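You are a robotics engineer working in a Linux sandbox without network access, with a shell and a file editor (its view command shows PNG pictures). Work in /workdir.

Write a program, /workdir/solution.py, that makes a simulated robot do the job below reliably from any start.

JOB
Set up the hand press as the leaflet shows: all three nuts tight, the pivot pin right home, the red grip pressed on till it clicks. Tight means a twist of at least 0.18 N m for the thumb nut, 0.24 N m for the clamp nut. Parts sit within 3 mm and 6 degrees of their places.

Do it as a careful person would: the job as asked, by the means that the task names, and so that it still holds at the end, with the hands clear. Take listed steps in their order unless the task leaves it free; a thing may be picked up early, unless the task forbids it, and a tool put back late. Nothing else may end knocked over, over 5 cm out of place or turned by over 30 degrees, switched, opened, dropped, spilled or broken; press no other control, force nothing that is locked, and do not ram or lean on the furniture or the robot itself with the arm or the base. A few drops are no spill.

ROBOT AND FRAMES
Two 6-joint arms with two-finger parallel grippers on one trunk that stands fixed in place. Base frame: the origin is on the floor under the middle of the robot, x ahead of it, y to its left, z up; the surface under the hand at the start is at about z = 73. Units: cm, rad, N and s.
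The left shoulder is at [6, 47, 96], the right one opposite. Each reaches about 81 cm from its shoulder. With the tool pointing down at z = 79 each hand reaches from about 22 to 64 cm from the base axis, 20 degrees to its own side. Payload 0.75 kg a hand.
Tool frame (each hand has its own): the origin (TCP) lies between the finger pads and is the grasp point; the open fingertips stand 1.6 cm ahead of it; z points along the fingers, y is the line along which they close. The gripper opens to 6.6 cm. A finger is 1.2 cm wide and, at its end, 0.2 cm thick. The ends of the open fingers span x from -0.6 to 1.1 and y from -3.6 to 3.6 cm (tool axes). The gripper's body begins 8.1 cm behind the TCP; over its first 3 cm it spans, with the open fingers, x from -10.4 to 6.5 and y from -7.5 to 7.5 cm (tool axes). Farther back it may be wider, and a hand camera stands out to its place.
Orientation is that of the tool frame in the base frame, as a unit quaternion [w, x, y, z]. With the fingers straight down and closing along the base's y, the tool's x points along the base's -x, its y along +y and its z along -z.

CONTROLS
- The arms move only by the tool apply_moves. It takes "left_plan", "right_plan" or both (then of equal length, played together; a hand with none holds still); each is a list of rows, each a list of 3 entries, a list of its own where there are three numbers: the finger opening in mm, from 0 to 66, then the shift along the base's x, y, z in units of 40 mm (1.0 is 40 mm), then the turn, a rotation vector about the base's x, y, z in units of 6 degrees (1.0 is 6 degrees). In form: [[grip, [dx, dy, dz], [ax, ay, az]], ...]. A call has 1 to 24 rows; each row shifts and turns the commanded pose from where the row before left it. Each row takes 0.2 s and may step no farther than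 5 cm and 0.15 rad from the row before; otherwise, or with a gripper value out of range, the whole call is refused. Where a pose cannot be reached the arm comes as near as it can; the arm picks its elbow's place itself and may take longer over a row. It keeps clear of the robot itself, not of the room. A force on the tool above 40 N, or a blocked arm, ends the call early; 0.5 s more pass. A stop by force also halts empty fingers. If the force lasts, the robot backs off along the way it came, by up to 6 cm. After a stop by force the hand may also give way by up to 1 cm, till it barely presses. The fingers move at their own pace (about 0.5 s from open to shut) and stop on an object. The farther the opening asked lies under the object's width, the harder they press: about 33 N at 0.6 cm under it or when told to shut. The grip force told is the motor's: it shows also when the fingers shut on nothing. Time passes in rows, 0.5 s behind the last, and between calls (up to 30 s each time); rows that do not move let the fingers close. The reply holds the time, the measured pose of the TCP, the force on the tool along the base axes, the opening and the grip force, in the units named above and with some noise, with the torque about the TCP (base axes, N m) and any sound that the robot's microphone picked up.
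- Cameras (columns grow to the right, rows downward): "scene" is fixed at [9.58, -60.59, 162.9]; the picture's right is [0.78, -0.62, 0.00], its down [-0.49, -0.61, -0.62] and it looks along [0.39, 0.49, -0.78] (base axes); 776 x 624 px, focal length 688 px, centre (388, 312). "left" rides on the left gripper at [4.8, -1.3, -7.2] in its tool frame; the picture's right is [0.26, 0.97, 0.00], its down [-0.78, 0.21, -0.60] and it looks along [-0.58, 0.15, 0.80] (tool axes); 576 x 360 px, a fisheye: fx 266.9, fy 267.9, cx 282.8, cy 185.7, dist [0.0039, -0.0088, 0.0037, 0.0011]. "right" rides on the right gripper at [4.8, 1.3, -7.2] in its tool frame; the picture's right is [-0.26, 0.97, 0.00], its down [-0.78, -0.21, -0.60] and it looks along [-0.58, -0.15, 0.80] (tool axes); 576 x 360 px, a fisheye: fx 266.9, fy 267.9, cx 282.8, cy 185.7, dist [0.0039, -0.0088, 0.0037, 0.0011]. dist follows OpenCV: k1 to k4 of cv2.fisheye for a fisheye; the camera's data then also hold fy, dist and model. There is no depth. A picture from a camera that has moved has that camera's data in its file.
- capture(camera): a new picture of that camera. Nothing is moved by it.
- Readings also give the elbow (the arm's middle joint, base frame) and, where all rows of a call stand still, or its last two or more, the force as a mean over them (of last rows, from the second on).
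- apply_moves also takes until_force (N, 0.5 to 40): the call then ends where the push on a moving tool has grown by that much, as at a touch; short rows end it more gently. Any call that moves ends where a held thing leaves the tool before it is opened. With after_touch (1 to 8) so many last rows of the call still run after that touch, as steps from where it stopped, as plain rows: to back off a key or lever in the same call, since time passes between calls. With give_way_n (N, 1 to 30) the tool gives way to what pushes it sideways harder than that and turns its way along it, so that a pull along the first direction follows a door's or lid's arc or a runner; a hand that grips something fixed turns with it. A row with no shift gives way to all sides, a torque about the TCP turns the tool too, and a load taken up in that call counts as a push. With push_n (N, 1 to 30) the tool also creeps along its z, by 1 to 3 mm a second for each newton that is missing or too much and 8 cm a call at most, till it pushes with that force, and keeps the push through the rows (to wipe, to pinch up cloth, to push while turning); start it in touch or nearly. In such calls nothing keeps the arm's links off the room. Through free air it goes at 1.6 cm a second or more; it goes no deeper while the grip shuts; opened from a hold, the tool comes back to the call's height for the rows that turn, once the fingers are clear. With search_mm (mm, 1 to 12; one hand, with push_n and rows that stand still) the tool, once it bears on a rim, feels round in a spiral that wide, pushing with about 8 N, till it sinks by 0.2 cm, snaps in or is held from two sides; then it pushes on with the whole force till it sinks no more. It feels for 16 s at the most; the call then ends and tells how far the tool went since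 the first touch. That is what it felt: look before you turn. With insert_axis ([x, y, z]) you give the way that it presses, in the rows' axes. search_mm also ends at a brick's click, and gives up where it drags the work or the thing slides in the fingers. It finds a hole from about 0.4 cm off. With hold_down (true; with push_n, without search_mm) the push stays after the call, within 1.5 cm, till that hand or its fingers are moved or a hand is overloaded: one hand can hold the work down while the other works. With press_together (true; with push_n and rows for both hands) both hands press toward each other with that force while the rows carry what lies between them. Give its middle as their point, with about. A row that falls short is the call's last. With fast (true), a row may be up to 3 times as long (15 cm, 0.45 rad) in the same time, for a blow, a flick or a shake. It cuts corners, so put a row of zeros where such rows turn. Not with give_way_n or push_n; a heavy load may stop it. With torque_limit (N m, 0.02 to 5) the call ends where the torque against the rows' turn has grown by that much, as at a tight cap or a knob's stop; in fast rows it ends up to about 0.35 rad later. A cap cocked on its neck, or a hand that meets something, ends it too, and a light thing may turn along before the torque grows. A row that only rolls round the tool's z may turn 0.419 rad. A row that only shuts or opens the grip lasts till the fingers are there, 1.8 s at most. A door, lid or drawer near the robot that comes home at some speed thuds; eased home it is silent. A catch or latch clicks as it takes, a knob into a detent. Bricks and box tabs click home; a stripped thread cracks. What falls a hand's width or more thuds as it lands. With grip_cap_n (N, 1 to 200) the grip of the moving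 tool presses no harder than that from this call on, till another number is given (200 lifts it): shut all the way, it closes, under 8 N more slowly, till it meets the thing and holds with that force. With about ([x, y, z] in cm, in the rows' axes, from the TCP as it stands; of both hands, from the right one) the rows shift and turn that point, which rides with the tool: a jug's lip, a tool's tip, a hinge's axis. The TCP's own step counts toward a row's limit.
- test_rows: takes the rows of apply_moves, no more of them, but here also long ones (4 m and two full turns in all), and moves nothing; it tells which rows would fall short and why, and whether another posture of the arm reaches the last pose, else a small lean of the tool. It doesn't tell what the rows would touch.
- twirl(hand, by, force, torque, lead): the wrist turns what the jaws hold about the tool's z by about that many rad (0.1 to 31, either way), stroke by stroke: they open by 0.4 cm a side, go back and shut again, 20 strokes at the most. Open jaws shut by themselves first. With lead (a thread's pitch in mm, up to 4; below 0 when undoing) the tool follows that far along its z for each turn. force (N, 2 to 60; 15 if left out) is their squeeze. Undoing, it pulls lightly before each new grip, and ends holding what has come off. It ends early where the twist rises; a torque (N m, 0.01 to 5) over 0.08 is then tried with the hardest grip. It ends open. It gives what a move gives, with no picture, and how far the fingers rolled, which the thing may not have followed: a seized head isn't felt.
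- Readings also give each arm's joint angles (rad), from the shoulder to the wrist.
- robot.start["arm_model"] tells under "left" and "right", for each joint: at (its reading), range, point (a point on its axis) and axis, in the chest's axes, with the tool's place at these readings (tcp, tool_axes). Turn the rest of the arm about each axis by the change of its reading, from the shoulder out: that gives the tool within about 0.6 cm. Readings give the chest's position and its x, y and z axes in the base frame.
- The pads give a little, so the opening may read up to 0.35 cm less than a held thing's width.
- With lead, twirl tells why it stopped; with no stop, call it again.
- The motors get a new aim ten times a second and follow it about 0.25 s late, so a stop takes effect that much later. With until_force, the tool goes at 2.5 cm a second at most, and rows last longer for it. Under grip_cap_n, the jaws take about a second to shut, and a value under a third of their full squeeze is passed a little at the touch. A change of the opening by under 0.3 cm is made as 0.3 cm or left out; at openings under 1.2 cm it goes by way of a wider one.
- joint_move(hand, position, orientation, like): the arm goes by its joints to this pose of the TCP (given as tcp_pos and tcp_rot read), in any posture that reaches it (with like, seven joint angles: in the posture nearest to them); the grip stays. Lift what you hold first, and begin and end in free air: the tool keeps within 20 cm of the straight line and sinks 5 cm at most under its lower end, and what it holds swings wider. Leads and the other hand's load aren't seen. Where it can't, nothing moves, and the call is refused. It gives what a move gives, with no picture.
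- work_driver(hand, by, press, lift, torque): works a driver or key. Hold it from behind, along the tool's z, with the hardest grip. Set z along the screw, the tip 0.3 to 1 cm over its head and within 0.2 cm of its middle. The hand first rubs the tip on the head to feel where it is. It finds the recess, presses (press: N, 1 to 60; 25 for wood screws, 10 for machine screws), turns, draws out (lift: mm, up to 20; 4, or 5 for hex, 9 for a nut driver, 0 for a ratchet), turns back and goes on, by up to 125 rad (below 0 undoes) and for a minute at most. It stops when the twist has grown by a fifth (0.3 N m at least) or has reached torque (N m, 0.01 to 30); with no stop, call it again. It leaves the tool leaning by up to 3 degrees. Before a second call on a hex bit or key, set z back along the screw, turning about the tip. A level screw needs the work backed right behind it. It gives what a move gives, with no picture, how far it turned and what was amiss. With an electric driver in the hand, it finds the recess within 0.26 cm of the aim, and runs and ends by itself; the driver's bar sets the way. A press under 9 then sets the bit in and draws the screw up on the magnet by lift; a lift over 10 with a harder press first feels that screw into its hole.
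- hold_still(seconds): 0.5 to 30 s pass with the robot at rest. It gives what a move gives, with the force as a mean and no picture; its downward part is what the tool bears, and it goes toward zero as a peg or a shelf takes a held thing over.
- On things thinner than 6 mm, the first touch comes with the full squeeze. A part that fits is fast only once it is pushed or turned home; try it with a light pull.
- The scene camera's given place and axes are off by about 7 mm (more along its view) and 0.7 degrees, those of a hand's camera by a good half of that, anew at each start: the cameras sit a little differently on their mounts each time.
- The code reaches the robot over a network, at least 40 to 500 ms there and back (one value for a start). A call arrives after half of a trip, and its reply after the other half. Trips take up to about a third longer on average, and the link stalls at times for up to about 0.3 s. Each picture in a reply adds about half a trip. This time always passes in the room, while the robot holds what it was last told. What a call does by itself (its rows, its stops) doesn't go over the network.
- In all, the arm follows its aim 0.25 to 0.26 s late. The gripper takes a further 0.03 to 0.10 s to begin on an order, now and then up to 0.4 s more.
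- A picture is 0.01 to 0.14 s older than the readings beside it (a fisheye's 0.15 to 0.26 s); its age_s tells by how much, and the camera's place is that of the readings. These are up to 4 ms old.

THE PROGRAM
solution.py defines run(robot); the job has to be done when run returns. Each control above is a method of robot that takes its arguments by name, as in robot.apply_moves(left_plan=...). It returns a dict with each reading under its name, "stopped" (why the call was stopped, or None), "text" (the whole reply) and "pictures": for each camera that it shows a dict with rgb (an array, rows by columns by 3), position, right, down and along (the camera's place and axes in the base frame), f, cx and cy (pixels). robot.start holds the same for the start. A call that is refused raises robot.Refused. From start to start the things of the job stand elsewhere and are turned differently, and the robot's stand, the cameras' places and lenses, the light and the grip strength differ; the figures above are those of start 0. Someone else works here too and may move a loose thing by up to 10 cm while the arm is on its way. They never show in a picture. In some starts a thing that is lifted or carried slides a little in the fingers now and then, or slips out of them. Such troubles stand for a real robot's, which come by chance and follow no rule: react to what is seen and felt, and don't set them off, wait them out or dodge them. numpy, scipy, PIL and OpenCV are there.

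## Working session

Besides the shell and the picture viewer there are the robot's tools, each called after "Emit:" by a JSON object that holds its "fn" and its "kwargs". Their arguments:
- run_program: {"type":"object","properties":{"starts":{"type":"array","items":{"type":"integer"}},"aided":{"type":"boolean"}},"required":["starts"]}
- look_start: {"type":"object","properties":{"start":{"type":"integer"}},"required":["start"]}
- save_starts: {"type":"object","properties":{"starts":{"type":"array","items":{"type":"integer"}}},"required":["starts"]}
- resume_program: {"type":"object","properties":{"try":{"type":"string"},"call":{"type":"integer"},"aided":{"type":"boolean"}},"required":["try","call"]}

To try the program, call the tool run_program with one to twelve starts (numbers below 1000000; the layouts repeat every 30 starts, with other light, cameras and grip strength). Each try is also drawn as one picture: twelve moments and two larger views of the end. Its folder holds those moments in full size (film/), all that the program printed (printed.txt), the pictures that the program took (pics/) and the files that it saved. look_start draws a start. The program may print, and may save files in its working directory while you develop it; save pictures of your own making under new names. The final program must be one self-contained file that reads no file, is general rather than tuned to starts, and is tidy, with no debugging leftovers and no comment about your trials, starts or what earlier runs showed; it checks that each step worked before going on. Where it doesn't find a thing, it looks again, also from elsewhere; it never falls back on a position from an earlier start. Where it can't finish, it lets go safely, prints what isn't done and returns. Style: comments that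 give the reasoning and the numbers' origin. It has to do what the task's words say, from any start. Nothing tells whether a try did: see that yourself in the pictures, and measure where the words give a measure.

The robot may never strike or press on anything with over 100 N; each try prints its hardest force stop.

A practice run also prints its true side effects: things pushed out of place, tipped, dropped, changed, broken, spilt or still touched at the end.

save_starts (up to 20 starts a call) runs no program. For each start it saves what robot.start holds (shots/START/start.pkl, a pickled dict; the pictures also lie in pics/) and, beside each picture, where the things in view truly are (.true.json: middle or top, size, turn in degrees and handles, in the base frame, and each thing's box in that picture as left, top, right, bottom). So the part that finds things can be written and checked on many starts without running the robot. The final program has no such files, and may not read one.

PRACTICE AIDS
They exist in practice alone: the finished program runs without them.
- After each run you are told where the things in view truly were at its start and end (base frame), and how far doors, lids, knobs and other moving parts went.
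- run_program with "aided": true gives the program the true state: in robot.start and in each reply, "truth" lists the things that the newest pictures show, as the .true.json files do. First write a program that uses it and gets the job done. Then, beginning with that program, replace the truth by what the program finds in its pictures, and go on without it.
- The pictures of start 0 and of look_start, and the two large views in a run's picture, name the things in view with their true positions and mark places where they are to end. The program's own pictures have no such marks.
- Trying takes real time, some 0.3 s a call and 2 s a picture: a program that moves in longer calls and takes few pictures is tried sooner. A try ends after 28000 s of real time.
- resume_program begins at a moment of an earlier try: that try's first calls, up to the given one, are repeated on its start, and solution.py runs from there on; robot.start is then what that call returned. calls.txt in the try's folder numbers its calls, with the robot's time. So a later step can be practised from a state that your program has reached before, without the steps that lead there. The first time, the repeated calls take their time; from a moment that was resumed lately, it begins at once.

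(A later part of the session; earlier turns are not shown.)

```bash
cd /workdir && ./lg runs/018_start2/log.txt | cut -c1-200; echo; ./lg runs/018_start0/log.txt | sed 's/stopped in row.*hand)//; s/; the commanded pose is now the measured one//; s/array//g' | cut -c1-190 | head -90
```

```text
===== fence right True 2.2 tilt 42.0 cpu 0.08
 40 75 picked r err None F [5.8 6.1 -7.2] T [-0.13 -0.2 -0.24] w 2.11 33.0 lag [0.06 -2.58 0.38 0.58 0.16 -0.57] 
measured [(0.77), (0.80)] 0.81 [-0.37 0.59 -0.48 0.61 -0.03 0.72]
 47 87 g0.90 r err [-0.35 0.36 -0.03 -0.24 -1.42 5.63] F [-10. -5.1 2.6] T [0.03 -0.13 -0.21] w 2.11 32.3 lag [-0.01 -0.64 -0.68 0.05 0.29 0.11] 
 48 88 g0.60 r err [0.2 -0.07 0.24 0.24 0.5 6.5] F [-4.9 -3.2 3.2] T [0.01 0.18 0.25] w 2.11 32.9 lag [0.01 -0.56 -0.58 0.08 -0.25 0.24] 
 49 89 g0.30 r err [0.11 -0.37 -0.12 2.39 -0.06 4.54] F [-1.9 -1.6 2.7] T [0.05 0.2 0.22] w 2.11 32.5 lag [0.1 -0.46 -0.46 0.15 -0.03 0.2] 
 TEXT 50 the right tool went since the first touch: [-0.31, 0.03, -2.0] | stopped in row 3 (right hand): it sank and bears again, or is held from two sides; the commanded pose is now the measured one
 50 99 search r err [0.96 -0.95 -0.58 -0.33 1.22 -0.25] F [0.9 0.7 0.5] T [-0.16 -0.11 -0.01] w 2.11 33.5 lag [0. 0. 0. 0. 0. 0.] stopped in row 3 (right hand): it sank and bears again, or is held fro
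===== right thumb nut right True 2.45 tilt 5.99 cpu 0.38
SETBACK the right thumb nut isn't between the fingers

===== fence right True 2.2 tilt 17.99 cpu 0.07
 40 79 picked r err None F [-1. -0.7 -8.6] T [0.16 -0.03 0.02] w 2.11 33.0 lag [0.06 -2.79 -0.52 -0.33 0.04 0.22] 
measured [(0.76), (0.75)] 0.79 [1.02 -0.08 0.33 0.09 -0.59 -0.5]
 48 100 g0.90 r err [0.18 -0.18 0.29 0.04 -0.16 9.67] F [-13.7 -8.3 2.2] T [0. -0.18 -0.06] w 2.11 33.3 lag [-0.02 -0.38 -0.95 0.14 0.21 0.22] 
 49 101 g0.60 r err [0.12 0.1 0.09 0.1 -0.3 6.02] F [2.5 1.4 2.6] T [-0.15 0.2 0.08] w 2.11 33.3 lag [0.05 -0.48 0.03 0.01 -0.32 0.28] 
 50 102 g0.30 r err [0.02 0.19 0.03 -0.03 -0.74 2.38] F [1.5 1.3 3.2] T [-0.21 0.2 0.07] w 2.11 32.8 lag [0.13 -0.56 0.05 -0.07 -0.43 0.36] 
 TEXT 51 the right tool went since the first touch: [-0.04, 0.1, -0.1]
 51 121 search r err [0.4 -0.47 -0.8 0.85 1.21 -0.97] F [10.8 5.6 5.7] T [-0.3 0.19 0.14] w 2.11 33.0 lag [-0.09 -2.53 -1.11 -0.7 3.57 0.76] 
===== right thumb nut right True 2.45 tilt 5.99 cpu 0.35
 TEXT 59 stops so far: 1, the hardest at 40 N | : the force on the tool passed its limit at 40 N (the readings are from after the stop)
 TEXT 60 stops so far: 1, the hardest at 40 N
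 60 136 picked r err None F [0.6 -0.4 -7.7] T [0.21 -0.17 -0.02] w 2.43 33.2 lag [0.06 -1.64 -0.08 -0.35 -0.09 0.03] 
first stroke 5
 TEXT 61 stops so far: 1, the hardest at 40 N
 TEXT 62 stops so far: 1, the hardest at 40 N
 TEXT 63 stops so far: 1, the hardest at 40 N
 TEXT 64 stops so far: 1, the hardest at 40 N
measured [(0.81), (0.70)] 0.71 [0.89 -0.42 0.02 -0.07 -0.34 -0.05]
 TEXT 67 stops so far: 1, the hardest at 40 N
 TEXT 68 stops so far: 1, the hardest at 40 N
 TEXT 69 stops so far: 1, the hardest at 40 N
 69 163 g0.90 r err [0.73 0.08 0.04 2.38 1.7 12.84] F [-14.2 -9.7 0.9] T [0.2 -0.18 -0.03] w 2.43 33.0 lag [0.34 -0.66 1.21 -1.18 -1.22 0.6] 
 TEXT 70 stops so far: 1, the hardest at 40 N
 70 165 g0.60 r err [0.17 0.15 0.08 1.17 -1.16 5.59] F [-0.5 -1.2 2.1] T [0.01 0.1 0.02] w 2.43 32.9 lag [0.5 -0.76 1.88 -1.17 -1.48 0.84] 
 TEXT 71 stops so far: 1, the hardest at 40 N
 71 166 g0.30 r err [0.01 0.31 0.1 0.62 -0.91 3.19] F [-0.6 -0.6 2.8] T [-0.05 0.24 0.05] w 2.43 33.2 lag [0.59 -0.91 2.23 -1.26 -1.94 0.98] 
 TEXT 72 the right tool went since the first touch: [-0.26, -0.22, -0.15] | stops so far: 1, the hardest at 40 N
 72 184 search r err [1.3 -1.15 -0.12 -1.48 -2.71 -3.34] F [-6.4 -2.4 4.3] T [0.31 -0.35 -0.07] w 2.43 32.8 lag [0.68 0.66 -2.29 -1.72 2.93 1.54] 
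[(([-9.5, 18.9, 0.6]), 126.0, 0, ([0. , 1.3])), (([-1.5, -5. , 4.4]), 78.0, 0, ([3.8, 5.1]))]
 TEXT 74 stops so far: 1, the hardest at 40 N
 74 186 turned r err [0.91 -1.82 0.21 -1.56 -2.77 -3.86] F [10.4 10.2 2.] T [-0.13 0.23 0.03] w 2.43 32.9 lag [0.79 -1.2 -2.13 -1.32 2.26 1.59] 
[(([-9.5, 18.9, 0.6]), 126.0, 0, ([0. , 1.3])), (([-1.5, -5. , 4.4]), 55.0, 0, ([3.8, 5.1]))]
 TEXT 76 stops so far: 1, the hardest at 40 N
 TEXT 77 stops so far: 1, the hardest at 40 N
[(([-9.5, 18.9, 0.6]), 126.0, 0, ([0. , 1.3])), (([-1.5, -5. , 4.4]), 55.0, 0, ([3.8, 5.1]))]
strokes 23 tilt 23.99 [-0.13 0. 2.05] [[29.16 52.53 61.38 27.89 69.22 -99.1]
 [44.93 44.2 78.01 -25.71 48.65 75.86]]
 TEXT 79 stops so far: 1, the hardest at 40 N
 TEXT 80 stops so far: 1, the hardest at 40 N
 TEXT 81 stops so far: 1, the hardest at 40 N
 TEXT 82 stops so far: 1, the hardest at 40 N
 82 198 grip r err [0.33 0.55 -0.44 0.32 -4.74 -0.03] F [-4.4 -4.4 7.] T [0.05 -0.07 -0.06] w 2.37 33.3 lag [1.18 -0.91 -1.08 -1.17 0.26 1.47] 
 TEXT 83 stops so far: 1, the hardest at 40 N
 83 204 turn r err [-0.52 -1.41 -0.43 -3.49 -0.66 -0.22] F [-15.9 -16.4 4.4] T [0.21 0.17 0.04] w 2.34 33.1 lag [0.48 -0.53 -3.23 1.59 1.68 -1.97] 
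 TEXT 84 stops so far: 1, the hardest at 40 N
[(([-9.5, 18.9, 0.6]), 126.0, 0, ([0. , 1.3])), (([-1.4, -5. , 4.4]), -83.0, 0, ([3.7, 5.]))]
 TEXT 86 stops so far: 1, the hardest at 40 N
 TEXT 87 stops so far: 1, the hardest at 40 N
 TEXT 88 stops so far: 1, the hardest at 40 N
 88 214 grip r err [0.03 0.14 -0. -0.78 -1.18 3.35] F [-5.6 -2.6 4.6] T [-0.06 -0.23 -0.04] w 2.42 33.2 lag [1.08 -0.49 -1.52 -1.22 0.66 1.66] 
 TEXT 89 stops so far: 1, the hardest at 40 N
 89 220 turn r err [-0.75 -1.87 -0.84 0.33 -0.92 3.29] F [-16.1 -17.2 4.7] T [0.17 0.18 0.09] w 2.42 32.6 lag [0.66 -0.43 -2.88 1.75 1.29 -1.77] 
 TEXT 90 stops so far: 1, the hardest at 40 N
 TEXT 91 stops so far: 1, the hardest at 40 N
 TEXT 92 stops so far: 1, the hardest at 40 N
 TEXT 93 stops so far: 1, the hardest at 40 N
 93 230 grip r err [0.14 0.36 -0.14 -0.6 0.02 2.22] F [-7. -3.8 2.8] T [0.03 -0.28 -0.12] w 2.42 32.9 lag [1.07 -0.86 -1.07 -1.19 0.52 1.37] 
 TEXT 94 stops so far: 1, the hardest at 40 N
 94 236 turn r err [-0.35 -1.91 -0.51 0.78 -1.29 1.87] F [-10.5 -12.2 0.6] T [0.31 0.01 0.1] w 2.4 33.1 lag [0.85 -0.53 -3.04 1.82 2.13 -1.81] 
 TEXT 95 stops so far: 1, the hardest at 40 N
 TEXT 96 stops so far: 1, the hardest at 40 N
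 TEXT 97 stops so far: 1, the hardest at 40 N
 TEXT 98 stops so far: 1, the hardest at 40 N
 98 245 grip r err [0.14 0.47 0.24 -1.39 0.01 3.01] F [-3.8 -0.2 2.8] T [-0.16 -0.01 0.08] w 2.34 33.1 lag [1.05 -0.81 -1.22 -1.32 0.56 1.7] 
 TEXT 99 stops so far: 1, the hardest at 40 N
 99 254 turn r err [-0.28 -2.02 -0.37 0.76 -1.48 3.08] F [-12.5 -15.5 3.6] T [0.1 0.18 0.09] w 2.34 33.1 lag [0.83 -0.35 -3.48 1.84 2.3 -1.65] 
 TEXT 100 stops so far: 1, the hardest at 40 N
[(([-9.5, 18.9, 0.6]), 126.0, 0, ([0. , 1.3])), (([-1.4, -4.9, 4.3]), -120.0, 0, ([3.6, 4.9]))]
 TEXT 102 stops so far: 1, the hardest at 40 N
 TEXT 103 stops so far: 1, the hardest at 40 N
 TEXT 104 stops so far: 1, the hardest at 40 N
 104 264 grip r err [0.13 0.1 -0.01 -0.62 -0.87 3.22] F [0. -0.1 3.6] T [-0.2 0.12 0.1] w 2.42 33.3 lag [1.11 -0.51 -1.65 -1.2 0.79 1.52] 
 TEXT 105 stops so far: 1, the hardest at 40 N
 105 269 turn r err [-0.37 -2.11 -0.49 -0.16 -0.92 3.03] F [-13. -15. 4.9] T [0.13 0.14 0.07] w 2.42 33.1 lag [0.68 -0.05 -3.71 2.16 2.15 -2.12] 
 TEXT 106 stops so far: 1, the hardest at 40 N
 TEXT 107 stops so far: 1, the hardest at 40 N
 TEXT 108 stops so far: 1, the hardest at 40 N
 TEXT 109 stops so far: 1, the hardest at 40 N
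 109 279 grip r err [-0.03 0.14 0.42 -0.79 0.04 3.52] F [-6.8 -4.3 5.5] T [-0.02 -0.23 -0.06] w 2.42 33.0 lag [0.98 -0.54 -1.3 -1.02 0.49 1.53] 
 TEXT 110 stops so far: 1, the hardest at 40 N
 110 285 turn r err [-0.38 -2.12 -0.5 1.66 -1.33 3.24] F [-11.3 -13.5 3.3] T [0.28 0.03 0.05] w 2.34 33.4 lag [0.84 -0.17 -3.31 1.99 2.07 -1.66] 
 TEXT 111 stops so far: 1, the hardest at 40 N
 TEXT 112 stops so far: 1, the hardest at 40 N
 TEXT 113 stops so far: 1, the hardest at 40 N
 TEXT 114 stops so far: 1, the hardest at 40 N
 114 295 grip r err [0.08 0.01 -0.02 -0.11 -0.86 2.23] F [-4.2 -3.9 6.] T [-0.08 -0.19 -0.03] w 2.38 33.0 lag [1.19 -0.63 -1.43 -1.14 0.59 1.77] 
 TEXT 115 stops so far: 1, the hardest at 40 N
 115 300 turn r err [-0.21 -2.02 -0.11 -0.38 -0.82 2.11] F [-11.7 -15.4 3.2] T [-0.01 0.15 0.09] w 2.37 33.5 lag [0.9 -0.18 -3.66 1.88 2.39 -1.36] 
 TEXT 116 stops so far: 1, the hardest at 40 N
[(([-9.6, 18.8, 0.6]), 126.0, 0, ([0. , 1.3])), (([-1.5, -5. , 4.2]), -151.0, 0, ([3.5, 4.8]))]
```

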